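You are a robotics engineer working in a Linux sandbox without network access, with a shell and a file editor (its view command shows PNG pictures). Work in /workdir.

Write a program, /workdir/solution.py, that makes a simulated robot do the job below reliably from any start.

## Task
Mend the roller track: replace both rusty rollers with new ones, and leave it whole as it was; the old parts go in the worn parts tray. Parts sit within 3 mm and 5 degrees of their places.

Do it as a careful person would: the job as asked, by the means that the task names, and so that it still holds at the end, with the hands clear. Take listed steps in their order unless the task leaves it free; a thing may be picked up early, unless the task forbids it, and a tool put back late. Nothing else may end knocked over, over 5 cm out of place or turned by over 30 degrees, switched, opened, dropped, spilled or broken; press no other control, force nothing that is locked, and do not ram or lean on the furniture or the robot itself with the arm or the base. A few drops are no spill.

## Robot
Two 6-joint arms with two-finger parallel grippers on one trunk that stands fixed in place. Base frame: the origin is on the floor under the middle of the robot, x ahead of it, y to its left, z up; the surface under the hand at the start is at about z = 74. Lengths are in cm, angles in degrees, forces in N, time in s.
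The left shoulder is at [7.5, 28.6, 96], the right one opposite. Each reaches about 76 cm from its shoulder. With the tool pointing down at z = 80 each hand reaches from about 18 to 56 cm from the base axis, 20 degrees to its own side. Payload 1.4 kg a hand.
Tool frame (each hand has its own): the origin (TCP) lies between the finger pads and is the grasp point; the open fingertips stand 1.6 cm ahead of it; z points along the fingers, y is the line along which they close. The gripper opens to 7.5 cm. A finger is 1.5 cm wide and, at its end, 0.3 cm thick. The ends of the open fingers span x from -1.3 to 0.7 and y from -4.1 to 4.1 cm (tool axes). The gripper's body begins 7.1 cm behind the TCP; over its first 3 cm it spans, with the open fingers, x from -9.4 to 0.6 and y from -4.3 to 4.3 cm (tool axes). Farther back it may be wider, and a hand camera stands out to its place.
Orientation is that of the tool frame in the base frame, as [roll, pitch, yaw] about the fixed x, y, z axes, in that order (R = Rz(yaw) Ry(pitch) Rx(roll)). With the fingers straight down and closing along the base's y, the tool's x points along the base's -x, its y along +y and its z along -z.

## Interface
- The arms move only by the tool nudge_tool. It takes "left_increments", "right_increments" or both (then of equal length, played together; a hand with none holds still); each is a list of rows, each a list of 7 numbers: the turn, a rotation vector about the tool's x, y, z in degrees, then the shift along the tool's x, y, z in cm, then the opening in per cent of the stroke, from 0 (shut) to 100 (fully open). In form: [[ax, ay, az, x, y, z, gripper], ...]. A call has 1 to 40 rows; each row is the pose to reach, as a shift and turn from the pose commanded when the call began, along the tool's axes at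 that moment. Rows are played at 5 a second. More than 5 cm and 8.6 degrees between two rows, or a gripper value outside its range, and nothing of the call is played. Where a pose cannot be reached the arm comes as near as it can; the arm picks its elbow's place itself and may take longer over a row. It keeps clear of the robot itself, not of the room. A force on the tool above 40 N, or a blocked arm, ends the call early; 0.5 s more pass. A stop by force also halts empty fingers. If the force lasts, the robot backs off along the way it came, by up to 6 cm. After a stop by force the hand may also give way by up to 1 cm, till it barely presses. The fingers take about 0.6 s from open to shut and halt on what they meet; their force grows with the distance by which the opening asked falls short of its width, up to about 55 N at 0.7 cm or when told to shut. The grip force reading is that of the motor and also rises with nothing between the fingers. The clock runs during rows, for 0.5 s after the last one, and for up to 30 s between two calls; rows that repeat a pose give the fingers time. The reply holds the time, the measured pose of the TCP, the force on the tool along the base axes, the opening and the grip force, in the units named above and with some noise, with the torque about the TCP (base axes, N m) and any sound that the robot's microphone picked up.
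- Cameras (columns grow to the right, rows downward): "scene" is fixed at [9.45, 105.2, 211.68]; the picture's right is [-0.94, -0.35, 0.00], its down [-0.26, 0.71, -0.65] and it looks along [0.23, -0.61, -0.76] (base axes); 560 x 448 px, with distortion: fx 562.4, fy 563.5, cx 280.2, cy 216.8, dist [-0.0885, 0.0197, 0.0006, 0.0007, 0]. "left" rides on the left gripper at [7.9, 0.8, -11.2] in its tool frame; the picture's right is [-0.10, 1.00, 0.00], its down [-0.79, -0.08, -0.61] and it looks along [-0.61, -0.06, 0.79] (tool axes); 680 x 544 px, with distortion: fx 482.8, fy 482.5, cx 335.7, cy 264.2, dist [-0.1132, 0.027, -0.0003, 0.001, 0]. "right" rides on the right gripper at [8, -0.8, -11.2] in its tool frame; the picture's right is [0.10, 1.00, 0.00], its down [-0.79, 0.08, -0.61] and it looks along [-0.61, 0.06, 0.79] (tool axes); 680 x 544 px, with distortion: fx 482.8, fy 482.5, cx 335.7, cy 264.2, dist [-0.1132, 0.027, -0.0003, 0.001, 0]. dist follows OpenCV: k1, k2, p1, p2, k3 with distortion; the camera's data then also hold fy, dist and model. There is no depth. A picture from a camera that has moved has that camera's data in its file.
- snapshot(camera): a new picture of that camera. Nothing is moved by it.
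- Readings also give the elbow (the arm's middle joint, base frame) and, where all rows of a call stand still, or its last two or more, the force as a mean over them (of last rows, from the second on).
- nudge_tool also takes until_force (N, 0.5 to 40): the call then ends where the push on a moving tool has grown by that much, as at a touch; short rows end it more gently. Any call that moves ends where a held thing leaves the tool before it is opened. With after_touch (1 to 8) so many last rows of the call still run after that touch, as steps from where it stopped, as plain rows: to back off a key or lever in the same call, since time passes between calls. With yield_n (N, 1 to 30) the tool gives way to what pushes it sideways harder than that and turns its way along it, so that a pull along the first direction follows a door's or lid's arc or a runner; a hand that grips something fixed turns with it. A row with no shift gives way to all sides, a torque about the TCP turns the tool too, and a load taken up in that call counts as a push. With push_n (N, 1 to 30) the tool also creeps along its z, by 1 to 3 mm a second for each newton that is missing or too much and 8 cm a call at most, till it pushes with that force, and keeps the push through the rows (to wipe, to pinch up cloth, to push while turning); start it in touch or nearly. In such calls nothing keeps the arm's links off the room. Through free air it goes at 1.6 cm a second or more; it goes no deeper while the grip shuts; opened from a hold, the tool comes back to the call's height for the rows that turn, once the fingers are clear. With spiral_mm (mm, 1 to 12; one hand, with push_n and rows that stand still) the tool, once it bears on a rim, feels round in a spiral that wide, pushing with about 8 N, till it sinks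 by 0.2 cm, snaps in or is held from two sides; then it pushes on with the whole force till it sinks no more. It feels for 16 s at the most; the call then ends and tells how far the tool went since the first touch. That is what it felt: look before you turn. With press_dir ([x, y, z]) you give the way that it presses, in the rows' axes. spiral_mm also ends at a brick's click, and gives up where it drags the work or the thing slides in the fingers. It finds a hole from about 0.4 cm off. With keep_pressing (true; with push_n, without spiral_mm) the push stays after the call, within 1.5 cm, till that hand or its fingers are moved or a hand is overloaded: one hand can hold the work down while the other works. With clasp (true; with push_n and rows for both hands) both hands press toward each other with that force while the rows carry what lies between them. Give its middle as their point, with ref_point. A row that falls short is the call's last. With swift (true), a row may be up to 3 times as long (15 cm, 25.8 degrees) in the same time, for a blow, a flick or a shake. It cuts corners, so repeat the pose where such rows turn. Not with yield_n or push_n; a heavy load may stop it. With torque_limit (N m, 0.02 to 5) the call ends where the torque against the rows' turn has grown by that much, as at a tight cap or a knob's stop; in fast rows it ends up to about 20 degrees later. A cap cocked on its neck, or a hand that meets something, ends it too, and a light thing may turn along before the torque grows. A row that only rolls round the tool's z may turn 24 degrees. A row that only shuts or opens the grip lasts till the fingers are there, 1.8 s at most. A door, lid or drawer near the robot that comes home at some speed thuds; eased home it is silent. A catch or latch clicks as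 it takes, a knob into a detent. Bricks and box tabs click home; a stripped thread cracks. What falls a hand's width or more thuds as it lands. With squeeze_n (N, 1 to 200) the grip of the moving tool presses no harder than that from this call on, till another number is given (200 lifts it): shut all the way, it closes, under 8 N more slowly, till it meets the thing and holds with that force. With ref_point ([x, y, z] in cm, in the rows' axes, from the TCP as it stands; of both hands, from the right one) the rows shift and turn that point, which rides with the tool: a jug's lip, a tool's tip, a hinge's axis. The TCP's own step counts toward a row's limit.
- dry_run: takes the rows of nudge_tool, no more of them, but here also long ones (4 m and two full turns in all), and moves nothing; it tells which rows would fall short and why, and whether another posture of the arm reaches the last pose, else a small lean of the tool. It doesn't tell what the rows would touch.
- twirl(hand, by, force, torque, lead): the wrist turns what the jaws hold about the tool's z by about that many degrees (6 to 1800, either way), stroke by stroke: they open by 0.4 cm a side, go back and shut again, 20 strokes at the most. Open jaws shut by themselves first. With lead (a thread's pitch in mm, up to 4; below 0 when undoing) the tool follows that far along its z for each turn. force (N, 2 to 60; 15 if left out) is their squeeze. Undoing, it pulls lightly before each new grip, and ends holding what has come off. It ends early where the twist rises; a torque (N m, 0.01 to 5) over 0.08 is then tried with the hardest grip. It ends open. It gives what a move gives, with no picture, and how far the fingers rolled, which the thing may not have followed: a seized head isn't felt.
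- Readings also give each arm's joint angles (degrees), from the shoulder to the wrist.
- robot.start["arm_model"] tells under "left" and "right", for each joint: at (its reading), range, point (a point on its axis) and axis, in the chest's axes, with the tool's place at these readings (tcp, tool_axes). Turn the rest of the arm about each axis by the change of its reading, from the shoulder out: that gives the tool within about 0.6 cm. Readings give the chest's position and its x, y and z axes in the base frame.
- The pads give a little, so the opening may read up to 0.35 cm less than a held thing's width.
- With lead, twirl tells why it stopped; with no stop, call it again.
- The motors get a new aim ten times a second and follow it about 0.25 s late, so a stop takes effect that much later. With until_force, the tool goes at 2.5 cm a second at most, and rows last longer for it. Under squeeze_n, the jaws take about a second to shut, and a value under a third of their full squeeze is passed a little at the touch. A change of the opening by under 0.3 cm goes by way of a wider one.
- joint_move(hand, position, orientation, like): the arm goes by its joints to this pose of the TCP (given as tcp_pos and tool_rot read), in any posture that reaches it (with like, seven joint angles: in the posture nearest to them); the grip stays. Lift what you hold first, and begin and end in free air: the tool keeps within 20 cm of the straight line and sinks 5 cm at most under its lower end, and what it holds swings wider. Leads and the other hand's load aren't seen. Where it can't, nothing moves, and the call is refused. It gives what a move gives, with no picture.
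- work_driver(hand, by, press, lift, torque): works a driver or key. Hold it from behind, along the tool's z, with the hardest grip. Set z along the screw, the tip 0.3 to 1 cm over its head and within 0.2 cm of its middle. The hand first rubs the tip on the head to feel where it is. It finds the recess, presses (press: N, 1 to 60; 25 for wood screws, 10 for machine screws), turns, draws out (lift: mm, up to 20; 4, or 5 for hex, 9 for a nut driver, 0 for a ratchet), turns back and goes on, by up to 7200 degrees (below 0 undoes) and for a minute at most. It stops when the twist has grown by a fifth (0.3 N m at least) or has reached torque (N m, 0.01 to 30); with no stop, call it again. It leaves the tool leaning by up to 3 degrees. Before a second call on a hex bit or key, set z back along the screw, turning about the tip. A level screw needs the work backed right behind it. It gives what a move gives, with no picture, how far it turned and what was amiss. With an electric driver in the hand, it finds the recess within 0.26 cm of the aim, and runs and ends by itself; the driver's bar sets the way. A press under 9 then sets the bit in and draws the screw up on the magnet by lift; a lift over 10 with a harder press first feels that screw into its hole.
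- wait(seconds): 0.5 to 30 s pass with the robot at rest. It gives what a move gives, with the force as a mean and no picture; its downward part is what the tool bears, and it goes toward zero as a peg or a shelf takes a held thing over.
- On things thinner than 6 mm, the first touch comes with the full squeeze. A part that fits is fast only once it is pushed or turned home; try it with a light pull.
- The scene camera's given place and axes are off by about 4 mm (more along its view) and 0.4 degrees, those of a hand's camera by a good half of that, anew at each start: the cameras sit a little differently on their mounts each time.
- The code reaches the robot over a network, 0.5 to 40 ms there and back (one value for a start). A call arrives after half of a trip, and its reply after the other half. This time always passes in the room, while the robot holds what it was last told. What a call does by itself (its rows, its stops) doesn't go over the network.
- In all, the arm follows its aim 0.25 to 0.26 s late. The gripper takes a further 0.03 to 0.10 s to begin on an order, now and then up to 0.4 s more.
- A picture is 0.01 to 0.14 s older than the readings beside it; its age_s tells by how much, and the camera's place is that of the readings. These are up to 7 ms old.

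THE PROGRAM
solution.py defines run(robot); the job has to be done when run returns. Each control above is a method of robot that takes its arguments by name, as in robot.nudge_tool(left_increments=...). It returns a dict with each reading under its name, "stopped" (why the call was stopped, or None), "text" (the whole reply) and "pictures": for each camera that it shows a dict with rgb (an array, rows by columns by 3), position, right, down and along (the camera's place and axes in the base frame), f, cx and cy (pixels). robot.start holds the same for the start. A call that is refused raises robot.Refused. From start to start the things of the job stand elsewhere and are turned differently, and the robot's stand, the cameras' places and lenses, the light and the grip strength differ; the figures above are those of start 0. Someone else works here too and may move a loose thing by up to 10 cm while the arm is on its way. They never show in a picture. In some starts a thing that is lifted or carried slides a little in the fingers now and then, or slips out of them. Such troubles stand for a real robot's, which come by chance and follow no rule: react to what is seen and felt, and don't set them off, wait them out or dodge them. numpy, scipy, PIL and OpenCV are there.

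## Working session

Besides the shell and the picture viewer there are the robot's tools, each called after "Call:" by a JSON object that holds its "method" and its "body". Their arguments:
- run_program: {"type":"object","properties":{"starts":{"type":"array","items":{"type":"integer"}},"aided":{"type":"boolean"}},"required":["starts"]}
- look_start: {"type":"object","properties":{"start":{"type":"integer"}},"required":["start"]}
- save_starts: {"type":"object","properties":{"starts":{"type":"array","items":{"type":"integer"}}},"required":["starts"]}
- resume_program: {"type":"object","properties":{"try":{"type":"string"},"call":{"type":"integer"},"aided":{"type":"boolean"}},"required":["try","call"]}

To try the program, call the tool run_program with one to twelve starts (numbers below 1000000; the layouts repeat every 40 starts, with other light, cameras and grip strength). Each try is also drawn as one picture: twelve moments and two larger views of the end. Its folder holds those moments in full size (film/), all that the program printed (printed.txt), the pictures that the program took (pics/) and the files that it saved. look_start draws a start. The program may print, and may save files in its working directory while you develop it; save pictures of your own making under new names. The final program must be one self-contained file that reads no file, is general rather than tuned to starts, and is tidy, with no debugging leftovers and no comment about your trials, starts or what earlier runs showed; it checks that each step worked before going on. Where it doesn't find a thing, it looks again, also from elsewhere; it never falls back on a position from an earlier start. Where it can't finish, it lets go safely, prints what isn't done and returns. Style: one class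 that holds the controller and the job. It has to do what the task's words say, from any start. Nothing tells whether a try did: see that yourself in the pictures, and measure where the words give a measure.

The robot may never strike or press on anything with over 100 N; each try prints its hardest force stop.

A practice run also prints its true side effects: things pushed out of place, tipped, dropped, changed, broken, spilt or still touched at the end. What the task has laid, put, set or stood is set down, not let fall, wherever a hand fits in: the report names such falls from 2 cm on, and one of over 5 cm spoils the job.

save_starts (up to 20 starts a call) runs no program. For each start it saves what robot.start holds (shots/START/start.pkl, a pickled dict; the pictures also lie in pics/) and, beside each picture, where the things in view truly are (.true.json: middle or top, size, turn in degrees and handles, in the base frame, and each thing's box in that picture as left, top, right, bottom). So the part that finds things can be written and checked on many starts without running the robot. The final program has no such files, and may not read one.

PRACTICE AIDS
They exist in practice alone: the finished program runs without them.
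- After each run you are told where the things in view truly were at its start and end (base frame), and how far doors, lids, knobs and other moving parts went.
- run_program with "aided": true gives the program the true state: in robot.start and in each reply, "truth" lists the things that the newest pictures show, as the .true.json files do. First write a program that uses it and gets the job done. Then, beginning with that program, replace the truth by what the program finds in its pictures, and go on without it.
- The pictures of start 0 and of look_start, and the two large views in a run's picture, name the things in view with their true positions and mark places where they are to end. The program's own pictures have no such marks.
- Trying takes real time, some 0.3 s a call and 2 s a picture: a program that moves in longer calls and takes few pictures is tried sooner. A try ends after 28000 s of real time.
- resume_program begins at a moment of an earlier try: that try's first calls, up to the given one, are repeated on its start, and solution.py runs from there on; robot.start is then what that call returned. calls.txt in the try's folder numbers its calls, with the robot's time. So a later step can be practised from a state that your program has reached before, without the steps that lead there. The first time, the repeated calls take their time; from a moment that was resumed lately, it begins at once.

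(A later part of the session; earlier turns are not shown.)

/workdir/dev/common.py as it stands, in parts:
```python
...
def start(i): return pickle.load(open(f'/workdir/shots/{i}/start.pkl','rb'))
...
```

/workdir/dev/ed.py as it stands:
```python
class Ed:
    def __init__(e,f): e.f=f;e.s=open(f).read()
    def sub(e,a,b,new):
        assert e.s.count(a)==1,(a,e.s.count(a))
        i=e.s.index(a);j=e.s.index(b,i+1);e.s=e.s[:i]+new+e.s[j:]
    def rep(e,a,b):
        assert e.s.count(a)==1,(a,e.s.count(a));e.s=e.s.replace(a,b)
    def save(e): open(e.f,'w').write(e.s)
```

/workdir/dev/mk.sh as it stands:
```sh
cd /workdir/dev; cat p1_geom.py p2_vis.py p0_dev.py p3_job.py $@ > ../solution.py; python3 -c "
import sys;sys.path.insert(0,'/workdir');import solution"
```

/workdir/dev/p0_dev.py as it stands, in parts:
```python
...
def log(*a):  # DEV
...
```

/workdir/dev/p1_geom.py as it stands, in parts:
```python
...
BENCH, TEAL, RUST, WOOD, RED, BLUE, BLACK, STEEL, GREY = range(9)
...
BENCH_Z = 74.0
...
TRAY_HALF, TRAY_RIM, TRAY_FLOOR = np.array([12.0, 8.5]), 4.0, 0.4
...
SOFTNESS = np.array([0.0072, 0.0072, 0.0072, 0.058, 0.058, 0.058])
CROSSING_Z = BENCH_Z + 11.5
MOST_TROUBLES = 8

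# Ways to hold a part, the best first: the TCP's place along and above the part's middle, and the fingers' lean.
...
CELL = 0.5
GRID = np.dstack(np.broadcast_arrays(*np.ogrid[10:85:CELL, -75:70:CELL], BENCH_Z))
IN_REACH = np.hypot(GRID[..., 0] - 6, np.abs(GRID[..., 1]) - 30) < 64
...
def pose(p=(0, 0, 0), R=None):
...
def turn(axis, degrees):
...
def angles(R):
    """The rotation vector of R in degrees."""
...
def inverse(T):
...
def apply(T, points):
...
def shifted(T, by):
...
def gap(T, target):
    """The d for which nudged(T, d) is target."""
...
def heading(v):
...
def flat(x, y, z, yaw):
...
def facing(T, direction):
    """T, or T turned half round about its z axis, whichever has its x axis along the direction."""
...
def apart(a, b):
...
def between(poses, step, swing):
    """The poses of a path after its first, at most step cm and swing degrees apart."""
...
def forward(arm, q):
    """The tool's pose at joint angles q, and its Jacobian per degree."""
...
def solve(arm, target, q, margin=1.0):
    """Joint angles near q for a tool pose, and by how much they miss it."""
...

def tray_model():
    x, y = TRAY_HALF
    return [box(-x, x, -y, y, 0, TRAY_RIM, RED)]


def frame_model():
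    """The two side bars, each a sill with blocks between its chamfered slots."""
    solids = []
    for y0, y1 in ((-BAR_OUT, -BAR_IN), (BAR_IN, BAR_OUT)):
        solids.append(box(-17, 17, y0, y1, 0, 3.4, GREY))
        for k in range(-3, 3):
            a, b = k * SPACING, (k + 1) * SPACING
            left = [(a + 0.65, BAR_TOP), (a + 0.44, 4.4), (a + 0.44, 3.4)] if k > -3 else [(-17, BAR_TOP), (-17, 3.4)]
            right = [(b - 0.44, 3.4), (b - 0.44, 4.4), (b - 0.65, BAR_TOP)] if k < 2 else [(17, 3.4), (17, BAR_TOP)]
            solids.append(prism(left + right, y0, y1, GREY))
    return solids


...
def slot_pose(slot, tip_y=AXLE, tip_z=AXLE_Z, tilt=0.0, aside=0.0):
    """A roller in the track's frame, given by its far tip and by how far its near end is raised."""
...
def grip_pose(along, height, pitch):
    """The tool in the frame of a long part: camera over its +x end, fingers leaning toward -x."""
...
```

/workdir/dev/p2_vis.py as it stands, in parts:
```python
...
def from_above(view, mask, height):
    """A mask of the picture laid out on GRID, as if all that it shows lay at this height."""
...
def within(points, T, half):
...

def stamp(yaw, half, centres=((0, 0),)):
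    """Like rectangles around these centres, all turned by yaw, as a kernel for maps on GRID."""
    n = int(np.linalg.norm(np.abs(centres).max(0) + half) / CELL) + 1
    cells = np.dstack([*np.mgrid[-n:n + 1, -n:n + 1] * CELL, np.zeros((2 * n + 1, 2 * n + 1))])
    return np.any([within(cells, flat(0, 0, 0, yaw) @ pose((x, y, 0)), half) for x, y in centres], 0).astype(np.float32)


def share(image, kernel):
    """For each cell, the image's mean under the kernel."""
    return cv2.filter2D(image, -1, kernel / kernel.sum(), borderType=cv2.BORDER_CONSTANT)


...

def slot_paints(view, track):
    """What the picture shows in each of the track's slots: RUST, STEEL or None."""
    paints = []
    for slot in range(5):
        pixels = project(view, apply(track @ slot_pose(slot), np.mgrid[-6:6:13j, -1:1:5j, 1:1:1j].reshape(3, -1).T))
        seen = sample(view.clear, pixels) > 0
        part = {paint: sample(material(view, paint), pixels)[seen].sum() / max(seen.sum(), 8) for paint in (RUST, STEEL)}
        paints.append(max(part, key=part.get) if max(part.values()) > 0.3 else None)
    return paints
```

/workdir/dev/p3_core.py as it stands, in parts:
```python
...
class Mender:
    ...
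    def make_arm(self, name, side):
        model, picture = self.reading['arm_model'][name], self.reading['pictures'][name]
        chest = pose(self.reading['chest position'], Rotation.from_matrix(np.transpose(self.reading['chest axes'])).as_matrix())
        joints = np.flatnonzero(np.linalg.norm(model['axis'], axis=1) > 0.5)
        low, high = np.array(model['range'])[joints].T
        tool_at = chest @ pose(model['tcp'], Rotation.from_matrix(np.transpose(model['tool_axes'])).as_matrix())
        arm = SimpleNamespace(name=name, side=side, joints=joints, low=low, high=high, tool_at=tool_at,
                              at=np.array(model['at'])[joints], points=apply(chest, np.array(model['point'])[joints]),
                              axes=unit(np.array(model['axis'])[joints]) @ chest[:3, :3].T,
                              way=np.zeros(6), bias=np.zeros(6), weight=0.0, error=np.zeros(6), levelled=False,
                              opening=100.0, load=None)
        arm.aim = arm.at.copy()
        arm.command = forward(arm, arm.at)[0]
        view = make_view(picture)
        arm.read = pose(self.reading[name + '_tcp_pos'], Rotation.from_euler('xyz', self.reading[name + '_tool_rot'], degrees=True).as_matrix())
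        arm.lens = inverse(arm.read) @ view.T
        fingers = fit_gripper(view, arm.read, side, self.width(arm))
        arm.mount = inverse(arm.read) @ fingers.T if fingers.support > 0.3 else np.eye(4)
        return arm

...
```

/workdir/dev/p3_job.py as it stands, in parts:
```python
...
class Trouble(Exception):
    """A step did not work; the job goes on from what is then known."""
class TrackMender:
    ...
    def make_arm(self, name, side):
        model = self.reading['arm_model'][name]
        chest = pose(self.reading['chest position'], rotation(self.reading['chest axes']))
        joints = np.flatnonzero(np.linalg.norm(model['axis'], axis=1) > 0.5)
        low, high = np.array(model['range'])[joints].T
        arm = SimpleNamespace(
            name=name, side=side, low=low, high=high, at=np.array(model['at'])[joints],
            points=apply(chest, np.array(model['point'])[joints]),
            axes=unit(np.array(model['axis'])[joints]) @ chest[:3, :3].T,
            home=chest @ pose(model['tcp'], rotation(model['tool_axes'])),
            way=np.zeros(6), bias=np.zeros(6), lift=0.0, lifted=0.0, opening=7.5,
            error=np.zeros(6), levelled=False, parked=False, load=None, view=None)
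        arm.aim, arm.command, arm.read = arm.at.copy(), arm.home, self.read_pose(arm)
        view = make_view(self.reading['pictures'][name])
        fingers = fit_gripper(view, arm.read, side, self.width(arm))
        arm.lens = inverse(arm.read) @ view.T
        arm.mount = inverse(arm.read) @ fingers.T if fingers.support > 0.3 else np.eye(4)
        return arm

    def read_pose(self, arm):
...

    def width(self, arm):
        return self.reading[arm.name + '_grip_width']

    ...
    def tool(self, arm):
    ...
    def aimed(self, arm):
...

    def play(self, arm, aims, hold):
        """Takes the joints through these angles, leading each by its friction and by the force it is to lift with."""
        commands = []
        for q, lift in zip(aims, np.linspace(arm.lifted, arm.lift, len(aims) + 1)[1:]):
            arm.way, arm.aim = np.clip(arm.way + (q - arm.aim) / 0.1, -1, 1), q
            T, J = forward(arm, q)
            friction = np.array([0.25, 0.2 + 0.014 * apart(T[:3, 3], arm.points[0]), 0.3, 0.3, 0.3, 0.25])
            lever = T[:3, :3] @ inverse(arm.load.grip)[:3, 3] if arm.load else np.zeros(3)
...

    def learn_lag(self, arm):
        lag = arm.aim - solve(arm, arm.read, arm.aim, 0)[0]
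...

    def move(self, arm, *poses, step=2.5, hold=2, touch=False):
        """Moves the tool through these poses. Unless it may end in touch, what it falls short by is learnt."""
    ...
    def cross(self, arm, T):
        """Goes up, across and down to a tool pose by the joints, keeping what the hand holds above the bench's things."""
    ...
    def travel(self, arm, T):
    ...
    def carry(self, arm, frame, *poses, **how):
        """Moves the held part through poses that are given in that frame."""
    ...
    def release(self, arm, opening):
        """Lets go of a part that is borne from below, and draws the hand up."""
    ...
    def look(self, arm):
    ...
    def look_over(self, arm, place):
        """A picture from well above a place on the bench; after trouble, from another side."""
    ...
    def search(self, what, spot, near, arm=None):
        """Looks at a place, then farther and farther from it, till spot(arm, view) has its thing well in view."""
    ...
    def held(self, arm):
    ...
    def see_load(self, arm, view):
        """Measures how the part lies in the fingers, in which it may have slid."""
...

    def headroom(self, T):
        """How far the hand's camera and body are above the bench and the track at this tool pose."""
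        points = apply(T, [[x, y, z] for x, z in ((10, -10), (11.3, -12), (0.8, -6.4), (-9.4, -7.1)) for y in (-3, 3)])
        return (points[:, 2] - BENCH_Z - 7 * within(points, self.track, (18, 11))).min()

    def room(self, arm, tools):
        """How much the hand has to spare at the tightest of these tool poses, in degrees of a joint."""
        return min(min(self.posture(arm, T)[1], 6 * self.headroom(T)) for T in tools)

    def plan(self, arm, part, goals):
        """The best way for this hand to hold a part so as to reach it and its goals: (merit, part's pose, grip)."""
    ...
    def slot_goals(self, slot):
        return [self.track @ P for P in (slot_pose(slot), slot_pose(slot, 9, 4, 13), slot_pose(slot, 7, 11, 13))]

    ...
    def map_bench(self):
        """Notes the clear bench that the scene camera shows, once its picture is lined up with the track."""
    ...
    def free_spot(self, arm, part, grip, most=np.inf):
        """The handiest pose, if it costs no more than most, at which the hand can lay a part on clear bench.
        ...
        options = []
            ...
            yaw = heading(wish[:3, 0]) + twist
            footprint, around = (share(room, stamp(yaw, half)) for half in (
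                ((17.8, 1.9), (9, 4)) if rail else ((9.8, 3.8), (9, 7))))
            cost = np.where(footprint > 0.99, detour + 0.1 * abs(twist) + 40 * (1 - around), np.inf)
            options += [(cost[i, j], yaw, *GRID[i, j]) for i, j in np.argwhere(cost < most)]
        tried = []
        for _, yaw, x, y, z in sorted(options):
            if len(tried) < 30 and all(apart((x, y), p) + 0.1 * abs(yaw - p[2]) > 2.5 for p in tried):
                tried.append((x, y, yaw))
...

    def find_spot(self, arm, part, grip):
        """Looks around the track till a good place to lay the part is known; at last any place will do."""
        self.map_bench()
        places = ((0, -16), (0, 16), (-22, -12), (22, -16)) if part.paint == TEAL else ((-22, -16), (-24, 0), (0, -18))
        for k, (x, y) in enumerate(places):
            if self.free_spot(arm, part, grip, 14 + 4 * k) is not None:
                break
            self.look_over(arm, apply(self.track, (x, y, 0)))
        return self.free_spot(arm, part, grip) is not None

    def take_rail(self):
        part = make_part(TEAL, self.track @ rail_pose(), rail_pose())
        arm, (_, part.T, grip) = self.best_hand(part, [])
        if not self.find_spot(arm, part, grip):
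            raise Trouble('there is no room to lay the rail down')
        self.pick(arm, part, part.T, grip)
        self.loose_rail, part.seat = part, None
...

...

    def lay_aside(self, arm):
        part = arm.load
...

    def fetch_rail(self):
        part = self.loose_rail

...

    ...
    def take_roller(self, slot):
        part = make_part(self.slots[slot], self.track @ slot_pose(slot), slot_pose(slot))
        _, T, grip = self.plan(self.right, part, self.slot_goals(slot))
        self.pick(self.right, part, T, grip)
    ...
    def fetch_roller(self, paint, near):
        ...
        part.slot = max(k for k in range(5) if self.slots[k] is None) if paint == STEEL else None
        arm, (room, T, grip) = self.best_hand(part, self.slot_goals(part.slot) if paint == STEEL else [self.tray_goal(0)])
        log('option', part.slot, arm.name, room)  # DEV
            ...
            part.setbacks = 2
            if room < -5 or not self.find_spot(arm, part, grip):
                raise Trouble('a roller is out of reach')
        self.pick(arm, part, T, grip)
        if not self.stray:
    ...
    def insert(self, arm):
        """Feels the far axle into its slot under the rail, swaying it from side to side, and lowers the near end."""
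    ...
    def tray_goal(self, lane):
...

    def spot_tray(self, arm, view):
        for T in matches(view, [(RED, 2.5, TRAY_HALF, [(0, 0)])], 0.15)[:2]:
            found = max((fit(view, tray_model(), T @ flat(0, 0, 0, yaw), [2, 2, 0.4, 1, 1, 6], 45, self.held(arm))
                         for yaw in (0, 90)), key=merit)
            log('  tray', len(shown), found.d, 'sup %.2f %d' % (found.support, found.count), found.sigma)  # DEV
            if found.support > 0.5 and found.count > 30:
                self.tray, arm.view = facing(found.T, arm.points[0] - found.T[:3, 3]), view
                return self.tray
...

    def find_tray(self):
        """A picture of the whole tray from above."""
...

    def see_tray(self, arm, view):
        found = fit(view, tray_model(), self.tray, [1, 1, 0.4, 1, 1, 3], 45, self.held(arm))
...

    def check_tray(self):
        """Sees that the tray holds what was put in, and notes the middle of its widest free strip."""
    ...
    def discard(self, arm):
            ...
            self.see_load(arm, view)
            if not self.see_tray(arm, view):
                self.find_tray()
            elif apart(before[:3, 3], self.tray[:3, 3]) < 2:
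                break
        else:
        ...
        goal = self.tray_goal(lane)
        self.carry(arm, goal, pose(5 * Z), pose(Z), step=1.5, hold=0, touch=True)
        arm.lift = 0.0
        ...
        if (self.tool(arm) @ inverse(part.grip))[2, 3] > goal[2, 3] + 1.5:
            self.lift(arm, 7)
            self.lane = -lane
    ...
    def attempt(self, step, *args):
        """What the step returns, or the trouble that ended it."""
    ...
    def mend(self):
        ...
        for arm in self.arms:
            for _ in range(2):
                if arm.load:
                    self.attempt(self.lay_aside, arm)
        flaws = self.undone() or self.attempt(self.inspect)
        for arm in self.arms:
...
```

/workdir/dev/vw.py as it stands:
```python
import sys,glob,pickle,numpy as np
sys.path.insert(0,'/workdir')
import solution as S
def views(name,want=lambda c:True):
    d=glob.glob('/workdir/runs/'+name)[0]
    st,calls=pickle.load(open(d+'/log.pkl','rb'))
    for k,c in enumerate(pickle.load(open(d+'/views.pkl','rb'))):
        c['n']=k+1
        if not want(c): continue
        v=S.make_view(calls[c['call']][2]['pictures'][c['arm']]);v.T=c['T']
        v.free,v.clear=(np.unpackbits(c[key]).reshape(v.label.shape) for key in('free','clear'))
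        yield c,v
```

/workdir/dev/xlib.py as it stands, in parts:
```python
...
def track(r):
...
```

```bash
cd /workdir/runs/011_start18; python3 - <<'EOF'
import json,re,collections,numpy as np
o=json.load(open('dry.json'))
xs=np.arange(37,14.5,-.6)
tab=collections.OrderedDict()
for y,yaw,lean,z,t in o:
    m=re.search(r'\(row (\d+): ([^;]*); short by ([\d.]+)',t)
    if not m: s='   -  '
    elif 'body' in m.group(2): s='%5.1f '%(xs[int(m.group(1))-1]+float(m.group(3)))
    else: s=' r%-2s  '%m.group(1)
    tab.setdefault((yaw,lean),collections.OrderedDict()).setdefault(y,[]).append(s)
for k,v in tab.items(): print('%4d %2d'%k,'|'.join(''.join(s) for s in v.values()))
EOF
```

```text
 180  0    -     -     -     -   r1   | 18.3  17.2    -     -     -  | 18.4  17.1    -     -     -  | 17.1  17.1    -     -   r1   | r1    r1    r1    r1    r1   
 180 15    -     -     -     -     -  | 28.8  18.1    -     -     -  | 28.9  18.1    -     -     -  | 28.8  18.1    -     -     -  | r1    r1    r1    r1    r1   
 180 30    -     -     -     -     -  | 31.6  24.5  15.4    -     -  | 31.4  24.4    -     -     -  | 31.5  19.2    -     -     -  | 31.5  19.3    -   r1    r1   
 150 30  29.7    -     -     -     -  | 30.3  24.2  26.0  23.3    -  | 30.4  21.9    -     -   r34  | 30.3  21.9    -     -   r22  | r1    r1    r1    r1    r1   
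 210 30  17.4    -     -     -   r34  | 25.1  21.9  16.9  15.3  r35  | 29.5  23.3  25.0  22.6    -  | 29.4  21.9    -     -     -  | 29.4  21.9    -     -   r1   
 -90 20  r1    r1    r1    r1    r1   | r22   r22   r22   r22   r1   | 22.7  22.2    -     -     -  | 22.7  22.2    -     -     -  | 22.7  22.2    -   r1    r1   
-120 20  r29   r29   r29   r29   r1   | 23.3  22.4  16.7    -   r28  | 23.4  22.4  18.8  15.7    -  | 23.4  22.4    -     -     -  | 23.4  22.4    -   r1    r1   
 -60 20  r1    r1    r1    r1    r1   | r1    r1    r1    r1    r1   | 25.2  22.3    -     -   r1   | 25.2  22.3    -     -   r1   | 25.1  r1    r1    r1    r1   
 100  0    -     -     -     -   r1   | 22.7  22.0    -     -     -  | 22.7  22.0  17.5  15.5  r31  | r2    r2    r2    r2    r1   | r1    r1    r1    r1    r1   
```

```bash
cd /workdir/dev; cat > t23.py <<'EOF'
import pickle,sys,numpy as np,json,re
sys.path.insert(0,'/workdir');import solution as S
from scipy.spatial.transform import Rotation as R
for run,ks in (('010_start6',range(86,93)),('010_start18',range(17,21))):
    s,c=pickle.load(open(f'/workdir/runs/{run}/log.pkl','rb'));P=None
    for k in ks:
        n,kw,r=c[k]
        if n!='nudge_tool' or 'right_increments' not in kw: 
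            continue
        T=S.pose(r['right_tcp_pos'],R.from_euler('xyz',r['right_tool_rot'],degrees=True).as_matrix())
        if P is not None:
            print(k+1,r['t'],len(kw['right_increments']),'asked',P[:3,:3]@np.array(kw['right_increments'][-1][3:6]),'got',T[:3,3]-P[:3,3],r['text'].split('\n')[-1][52:130])
        P=T
o=json.load(open('/workdir/runs/011_start18/dry.json'));xs=np.arange(37,14.5,-.6);data=[]
for y,yaw,lean,z,t in o:
    m=re.search(r'\(row (\d+): ([^;]*); short by ([\d.]+)',t)
    if not m: data.append((y,yaw,lean,z,15.))
    elif 'body' in m.group(2): data.append((y,yaw,lean,z,xs[int(m.group(1))-1]+.3))
def limit(y,yaw,lean,z,p):
    X0,Z0,R0,Z1,cx,cz,w=p
    pts=[[x,v,zz] for x,zz in((10,-10),(cx,cz)) for v in(-3,3)]+[[x,s*v,zz] for x,v,zz in((.8,3+w,-3),(.8,3.6,1.6),(-9.4,4.3,-7.1)) for s in(-1,1)]
    P=S.apply(S.flat(0,y,z,yaw)@S.grip_pose(0,0,lean),pts)
    a=np.where((P[:,2]<Z0)&(abs(P[:,1])<44),X0-P[:,0],0)
    d=R0**2-(abs(P[:,1])-30)**2
    b=np.where((P[:,2]<Z1)&(d>0),6+np.sqrt(abs(d))-P[:,0],0)
    return max(15,a.max(),b.max())
from scipy.optimize import differential_evolution as de
def cost(p): e=np.array([limit(*d[:4],p)-d[4] for d in data]);return np.minimum(abs(e),4).sum()
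r=de(cost,[(14,17),(83,88),(6,10),(94,106),(10,13),(-14,-11),(2,4.5)],maxiter=25,popsize=10,seed=0,polish=False);print(r.x,r.fun,len(data))
print([(d[:4],round(d[4],1),round(limit(*d[:4],r.x),1)) for d in data if abs(limit(*d[:4],r.x)-d[4])>1.2])
EOF
python3 t23.py | sed 's/np.float64//g'
```

```text
90 180.2 6 asked [-0.35 -0.16 -3.96] got [-0.01 -0.01 -0.02]  0.0, 1.0]]
91 181.5 3 asked [0. 0. 0.] got [-0.04 -0.07  0.06]  0.0, 1.0]]
92 183.3 6 asked [0.29 0.39 8.08] got [0.35 0.6  8.41]  0.0, 1.0]]
93 188.2 29 asked [ -3.99 -62.11  14.29] got [  6.77 -55.08  13.13]  0.0, 1.0]]
20 42.9 3 asked [0. 0. 0.] got [ 0.02 -0.01 -0.04]  0.0, 1.0]]
21 44.8 7 asked [0.52 0.98 5.28] got [0.14 0.29 4.33] 
[ 16.24  85.15   6.15  94.05  10.03 -11.44   2.98] 84.2414139230392 153
[((-50, 150, 30, 77), (29.5), (27.2)), ((-50, 210, 30, 77), (16.9), 15), ((-38, 180, 0, 77), (18.1), (19.6)), ((-38, 180, 0, 82), (16.9), (19.6)), ((-38, 180, 15, 82), (18.1), (22.2)), ((-38, 180, 30, 88), (15.1), (24.0)), ((-38, 150, 30, 95), (22.9), 15), ((-38, 210, 30, 77), (24.7), (30.2)), ((-38, -120, 20, 88), (16.3), 15), ((-20, 180, 30, 82), (24.1), (18.4)), ((-20, 210, 30, 77), (28.9), (30.2)), ((-20, 210, 30, 88), (24.7), (23.1)), ((-20, 210, 30, 95), (22.3), 15), ((-20, -120, 20, 77), (22.9), (25.5)), ((-20, -120, 20, 88), (18.7), (21.1)), ((-20, -60, 20, 77), (24.7), (20.5)), ((-20, -60, 20, 82), (22.3), (20.5)), ((-20, 100, 0, 88), (17.5), 15), ((0, 210, 30, 77), (28.9), (30.2)), ((0, -120, 20, 77), (22.9), (25.5)), ((0, -60, 20, 77), (24.7), (20.5)), ((0, -60, 20, 82), (22.3), (20.5)), ((15, 210, 30, 77), (28.9), (30.2)), ((15, -120, 20, 77), (22.9), (25.5)), ((15, -60, 20, 77), (24.7), (20.5))]
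```

```bash
cd /workdir/dev; cp p3_job.py p3_010.py; cat > e32.py <<'EOF'
from ed import Ed
e=Ed('p1_geom.py')
e.sub("def tray_model():","def frame_model():","")
e.rep("""MOST_TROUBLES = 8
""","""MOST_TROUBLES = 10

# The robot's own body, which the hands keep clear of: its deck's front and top, and its shoulders' radius and top.
DECK_X, DECK_Z, SHOULDER_RADIUS, SHOULDER_Z = 15.8, 85.6, 8.0, 100.0
""")
e.save()
e=Ed('p2_vis.py')
e.sub("def stamp(","def share(",'''def stamp(yaw, half, centres=((0, 0),)):
    """Like rectangles around these centres, all turned by yaw, as a kernel for maps on GRID."""
    n = int(np.linalg.norm(np.abs(centres).max(0) + half) / CELL) + 1
    cells = np.dstack(np.mgrid[-n:n + 1, -n:n + 1] * CELL) @ turn(Z, yaw)[:2, :2]
    cover = [np.clip((half - np.abs(cells - centre)) / CELL + 0.5, 0, 1).prod(2) for centre in centres]
    return np.max(cover, 0).astype(np.float32)


''')
e.rep('''def slot_paints(''','''def tray_pose(view, near):
    """The tray's pose that covers the most red and the least bare bench, or None; near settles what isn't seen."""
    evidence = from_above(view, view.label == RED, TRAY_RIM) - from_above(view, view.bench, TRAY_RIM)
    best, area = None, 40
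    for yaw in range(0, 180, 3):
        score = cv2.filter2D(evidence, -1, stamp(yaw, TRAY_HALF), borderType=cv2.BORDER_CONSTANT) * CELL ** 2 * IN_REACH
        if near is not None:
            score -= 0.7 * np.linalg.norm(GRID - near[:3, 3], axis=2) + 10 * abs(turn(Z, yaw)[:, 1] @ near[:3, 0])
        if score.max() > area:
            best, area = pose(GRID[np.unravel_index(score.argmax(), score.shape)], turn(Z, yaw)), score.max()
    log('  tray', len(shown), best is not None and (best[:2, 3], heading(best[:3, 0])), area)  # DEV
    return best


def slot_paints(''')
e.save()
e=Ed('p3_job.py')
e.sub("    def play(self","    def learn_lag",'''    def lead(self, arm, q, lift):
        """The pose to command so that the joints come to q against their friction and lift with that force."""
        T, J = forward(arm, q)
        friction = np.array([0.25, 0.2 + 0.014 * apart(T[:3, 3], arm.points[0]), 0.3, 0.3, 0.3, 0.25])
        lever = T[:3, :3] @ inverse(arm.load.grip)[:3, 3] if arm.load else np.zeros(3)
        torque = lift * (np.degrees(J[2]) + np.cross(lever, Z) @ J[3:])
        return forward(arm, q + arm.bias + arm.way * friction + SOFTNESS * torque)[0]

    def play(self, arm, aims, hold):
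        """Takes the joints through these angles and holds the last for some rows."""
        commands = []
        for q, lift in zip(aims, np.linspace(arm.lifted, arm.lift, len(aims) + 1)[1:]):
            arm.way, arm.aim = np.clip(arm.way + (q - arm.aim) / 0.1, -1, 1), q
            commands.append(self.lead(arm, q, lift))
        commands = between([arm.command] + commands, 4.8, 8.2) + commands[-1:] * hold
        arm.lifted, arm.parked = arm.lift, False
        while commands:
            self.send(arm, commands[:40])
            commands = commands[40:]

    def send(self, arm, commands):
        """Plays one call's worth of commanded poses, and checks that they were followed and the load is still held."""
        steps = [inverse(arm.command) @ T for T in commands]
        rows = [np.r_[angles(T[:3, :3]), T[:3, 3], 100 * arm.opening / 7.5].tolist() for T in steps]
        try:
            reply = self.robot.nudge_tool(**{arm.name + '_increments': rows})
        except self.robot.Refused as refusal:
            arm.aim = solve(arm, arm.read, self.joints(arm))[0]
            raise Trouble(f'a move was refused: {refusal}') from None
        self.reading.update(reply)
        self.heard += str(reply.get('heard') or '')
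        if reply.get('heard'): log('HEARD', reply['heard'], reply['t'])  # DEV
        arm.command, arm.read = commands[-1], self.read_pose(arm)
        if reply['stopped'] or 'out of reach' in reply['text']:
            log('STOPPED', reply['t'], self.tool(arm)[:3, 3], self.track is not None and inverse(self.track)[:3] @ self.tool(arm)[:, 3], arm.load and arm.load.paint, (reply['stopped'] or reply['text'].split('can: ')[-1])[:90])  # DEV
            arm.aim = solve(arm, arm.read, self.joints(arm), 0)[0]
            arm.command = arm.read if reply['stopped'] else self.lead(arm, arm.aim, arm.lift)
            if reply['stopped'] or np.linalg.norm(gap(arm.command, commands[-1])[:3]) > 1.5:
                raise Trouble(f'the {arm.name} arm stopped: {reply["stopped"] or "out of reach"}')
        if arm.load and self.width(arm) < arm.load.width - 0.8:
            raise Trouble(f'the {arm.name} hand has lost its part')

''')
e.rep('''    def width(self, arm):''','''    def joints(self, arm):
        return np.array(self.reading[arm.name + '_joint angles'])[arm.joints]

    def width(self, arm):''')
e.rep("name=name, side=side, low=low","name=name, side=side, joints=joints, low=low")
e.sub("    def headroom(self","    def room(self",'''    def headroom(self, T):
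        """How far the hand's camera and body stay from the bench, the track and the robot's body at this tool pose."""
        points = apply(T, [[x, y, z] for x, z in ((10, -10), (11.3, -12), (0.8, -6.4), (-9.4, -7.1)) for y in (-3, 3)])
        x, y, z = points.T
        deck = np.max([x - DECK_X, z - DECK_Z, np.abs(y) - 48], 0)
        shoulder = np.maximum(np.hypot(x - 6, np.abs(y) - 30) - SHOULDER_RADIUS, z - SHOULDER_Z)
        return np.min([z - BENCH_Z - 7 * within(points, self.track, (18, 11)), deck + 0.5, shoulder + 0.5])

''')
e.rep("slot_pose(slot, 9, 4, 13), slot_pose(slot, 7, 11, 13))]","slot_pose(slot, 6.5, 4, 13), slot_pose(slot, 7, 11, 13))]")
e.rep("self.plan(self.right, part, self.slot_goals(slot))","self.plan(self.right, part, self.slot_goals(slot) + [self.tray_goal(self.lane)])")
e.rep("else [self.tray_goal(0)])","else [self.tray_goal(self.lane)])")
e.sub("            footprint, around = (share","            options += [(cost","""            footprint, fingers, around = (share(room, stamp(yaw, half)) for half in (
                ((17.8, 1.9), (7, 3.2), (9, 4.5)) if rail else ((9.8, 3.0), (4.5, 5.4), (9, 7))))
            cost = np.where(footprint > 0.99, detour + 0.1 * abs(twist) + 150 * (1 - fingers) + 30 * (1 - around), np.inf)
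""")
e.rep("if len(tried) < 30 and all(apart((x, y), p) + 0.1 * abs(yaw - p[2]) > 2.5 for p in tried):","if len(tried) < 150 and (not tried or (np.abs(np.subtract(tried, (x, y, yaw))) @ [1, 1, 0.15]).min() > 3.5):")
e.sub("    def find_spot(self","    def take_rail",'''    def find_spot(self, arm, part, grip):
        """Looks around the track till a good place to lay the part is known; at last any place will do."""
        self.map_bench()
        places = ((0, -16), (0, 16), (-22, -12), (22, -16)) if part.paint == TEAL else ((-22, -16), (-24, 0), (0, -18))
        for k, (x, y) in enumerate(places):
            T = self.free_spot(arm, part, grip, 14 + 4 * k)
            if T is not None:
                return T
            self.look_over(arm, apply(self.track, (x, y, 0)))
        T = self.free_spot(arm, part, grip)
        if T is None:
            raise Trouble('there is no room to lay a part down')
        return T

''')
e.rep("""        if not self.find_spot(arm, part, grip):
            raise Trouble('there is no room to lay the rail down')
""","""        self.find_spot(arm, part, grip)
""")
e.rep("""            if room < -5 or not self.find_spot(arm, part, grip):
                raise Trouble('a roller is out of reach')
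""","""            self.find_spot(arm, part, grip)
""")
e.sub("    def lay_aside(self","    def fetch_rail",'''    def set_down(self, arm, T):
        """Lowers the held part to this pose and lets what is under it take its weight; returns its pose then."""
        self.carry(arm, T, pose(1.0 * Z), step=1.5, hold=0, touch=True)
        arm.lift = 0.0
        self.carry(arm, T, pose(-0.4 * Z), step=0.35, touch=True)
        return self.tool(arm) @ inverse(arm.load.grip)

    def lay_aside(self, arm):
        """Lays the held part on the bench, where a look from just above has shown it to be clear."""
        part, above = arm.load, None
        for _ in range(5):
            T = self.free_spot(arm, part, part.grip)
            T = self.find_spot(arm, part, part.grip) if T is None else T
            if above is not None and np.linalg.norm(gap(above, T) * [1, 1, 1, 0, 0, 0.15]) < 2.1:
                break
            self.travel(arm, shifted(T, 9 * Z) @ part.grip)
            view, above = self.look(arm), T
            self.see_load(arm, view)
            self.bench[from_above(view, np.isin(view.label, (WOOD, RED, RUST)), 2) > 0.5] = 0
        else:
            raise Trouble('there is no room to lay a part down')
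        log('LAY', inverse(self.track)[:3] @ T[:, 3], heading(T[:3, 0]) - heading(self.track[:3, 0]))  # DEV
        self.carry(arm, T, pose(7 * Z), hold=0, touch=True)
        part.T, part.aside, part.setbacks = self.set_down(arm, T), True, 0
        self.stray = self.stray if part.paint == TEAL else part
        self.release(arm, part.width + 1.4)

    def put_back(self, arm):
        """Lowers the held part over where it was taken from till something bears it, and lets go."""
        part = arm.load
        self.travel(arm, shifted(part.T, 8 * Z) @ part.grip)
        while self.tool(arm)[2, 3] - self.aimed(arm)[2, 3] < 0.9 and self.aimed(arm)[2, 3] > BENCH_Z + 1:
            self.move(arm, shifted(self.aimed(arm), -0.7 * Z), touch=True)
        self.release(arm, part.width + 1.4)

''')
e.sub("    def spot_tray(self","    def find_tray",'''    def spot_tray(self, arm, view):
        T = tray_pose(view, self.tray)
        if T is not None:
            self.tray, arm.view = facing(T, arm.points[0] - T[:3, 3]), view
        return T

''')
e.sub("    def see_tray(self","    def check_tray","")
e.rep("""            if not self.see_tray(arm, view):
                self.find_tray()
            elif apart(before[:3, 3], self.tray[:3, 3]) < 2:
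""","""            if self.spot_tray(arm, view) is None:
                self.find_tray()
            elif np.linalg.norm(gap(before, self.tray) * [1, 1, 1, 0, 0, 0.2]) < 2.6:
""")
e.sub("        self.carry(arm, goal, pose(5 * Z), pose(Z)","            self.lift(arm, 7)","""        self.carry(arm, goal, pose(6 * Z), hold=0, touch=True)
        if self.set_down(arm, goal)[2, 3] > goal[2, 3] + 1.8:
""")
e.rep("""            for _ in range(2):
                if arm.load:
                    self.attempt(self.lay_aside, arm)
""","""            for step in (self.lay_aside, self.put_back, self.put_back):
                if arm.load:
                    self.attempt(step, arm)
""")
e.save()
EOF
python3 e32.py; sh mk.sh
cat > t24.py <<'EOF'
from vw import *
import json,re
S.log=lambda *a:None
for name in sys.argv[1:]:
    n=int(re.search(r'start(\d+)',name).group(1))%40
    tr=json.load(open((glob.glob(f'/workdir/shots/{n}/pics/*scene*.true.json'))[0]))['things']
    t=[t for t in tr if 'tray' in t['name'] and 'centre' in t][0];near=None;out=[]
    for c,v in list(views(name,lambda c:'find_tray' in c['by'] or 'discard' in c['by']))[:8]:
        T=S.tray_pose(v,near)
        if T is None: out.append('None');continue
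        near=T;out.append('%s%s(%.1f,%.1f,%d)'%('n' if c['by'].startswith('discard') else 'F','L' if c['load'] else '',T[0,3]-t['centre'][0],T[1,3]-t['centre'][1],(S.heading(T[:3,0])-t['yaw'])%180-90))
    print(name[4:],*out)
EOF
python3 t24.py 010_start{16,14,19,8,22,4,15,6} 009_start{2,9}
```

```text
start16 None FL(-7.6,-7.0,51) FL(-8.1,-7.0,48) FL(-8.1,-7.0,48) FL(-8.1,-7.0,48) FL(-8.1,-7.0,48) FL(-8.1,-6.5,48) FL(-8.1,-6.5,48)
start14 FL(-1.5,2.0,6) FL(0.0,1.5,6) FL(0.0,1.5,6) FL(0.0,1.5,6) FL(0.5,2.0,3) FL(0.5,2.0,3) FL(0.5,1.5,3) FL(0.5,1.5,3)
start19 FL(-0.7,0.3,5) FL(0.3,0.3,2) FL(0.3,0.3,2) FL(0.3,0.3,2) FL(0.3,0.3,2)
start8 FL(2.2,2.0,5) FL(-0.8,1.0,2) FL(-0.3,1.0,2) FL(-0.8,1.0,2) FL(-0.8,1.0,2)Traceback (most recent call last):
  File "/workdir/dev/t24.py", line 7, in <module>
    t=[t for t in tr if 'tray' in t['name'] and 'centre' in t][0];near=None;out=[]
      ~~~~~~~~~~~~~~~~~~~~~~~~~~~~~~~~~~~~~~~~~~~~~~~~~~~~~~~~^^^
IndexError: list index out of range
```

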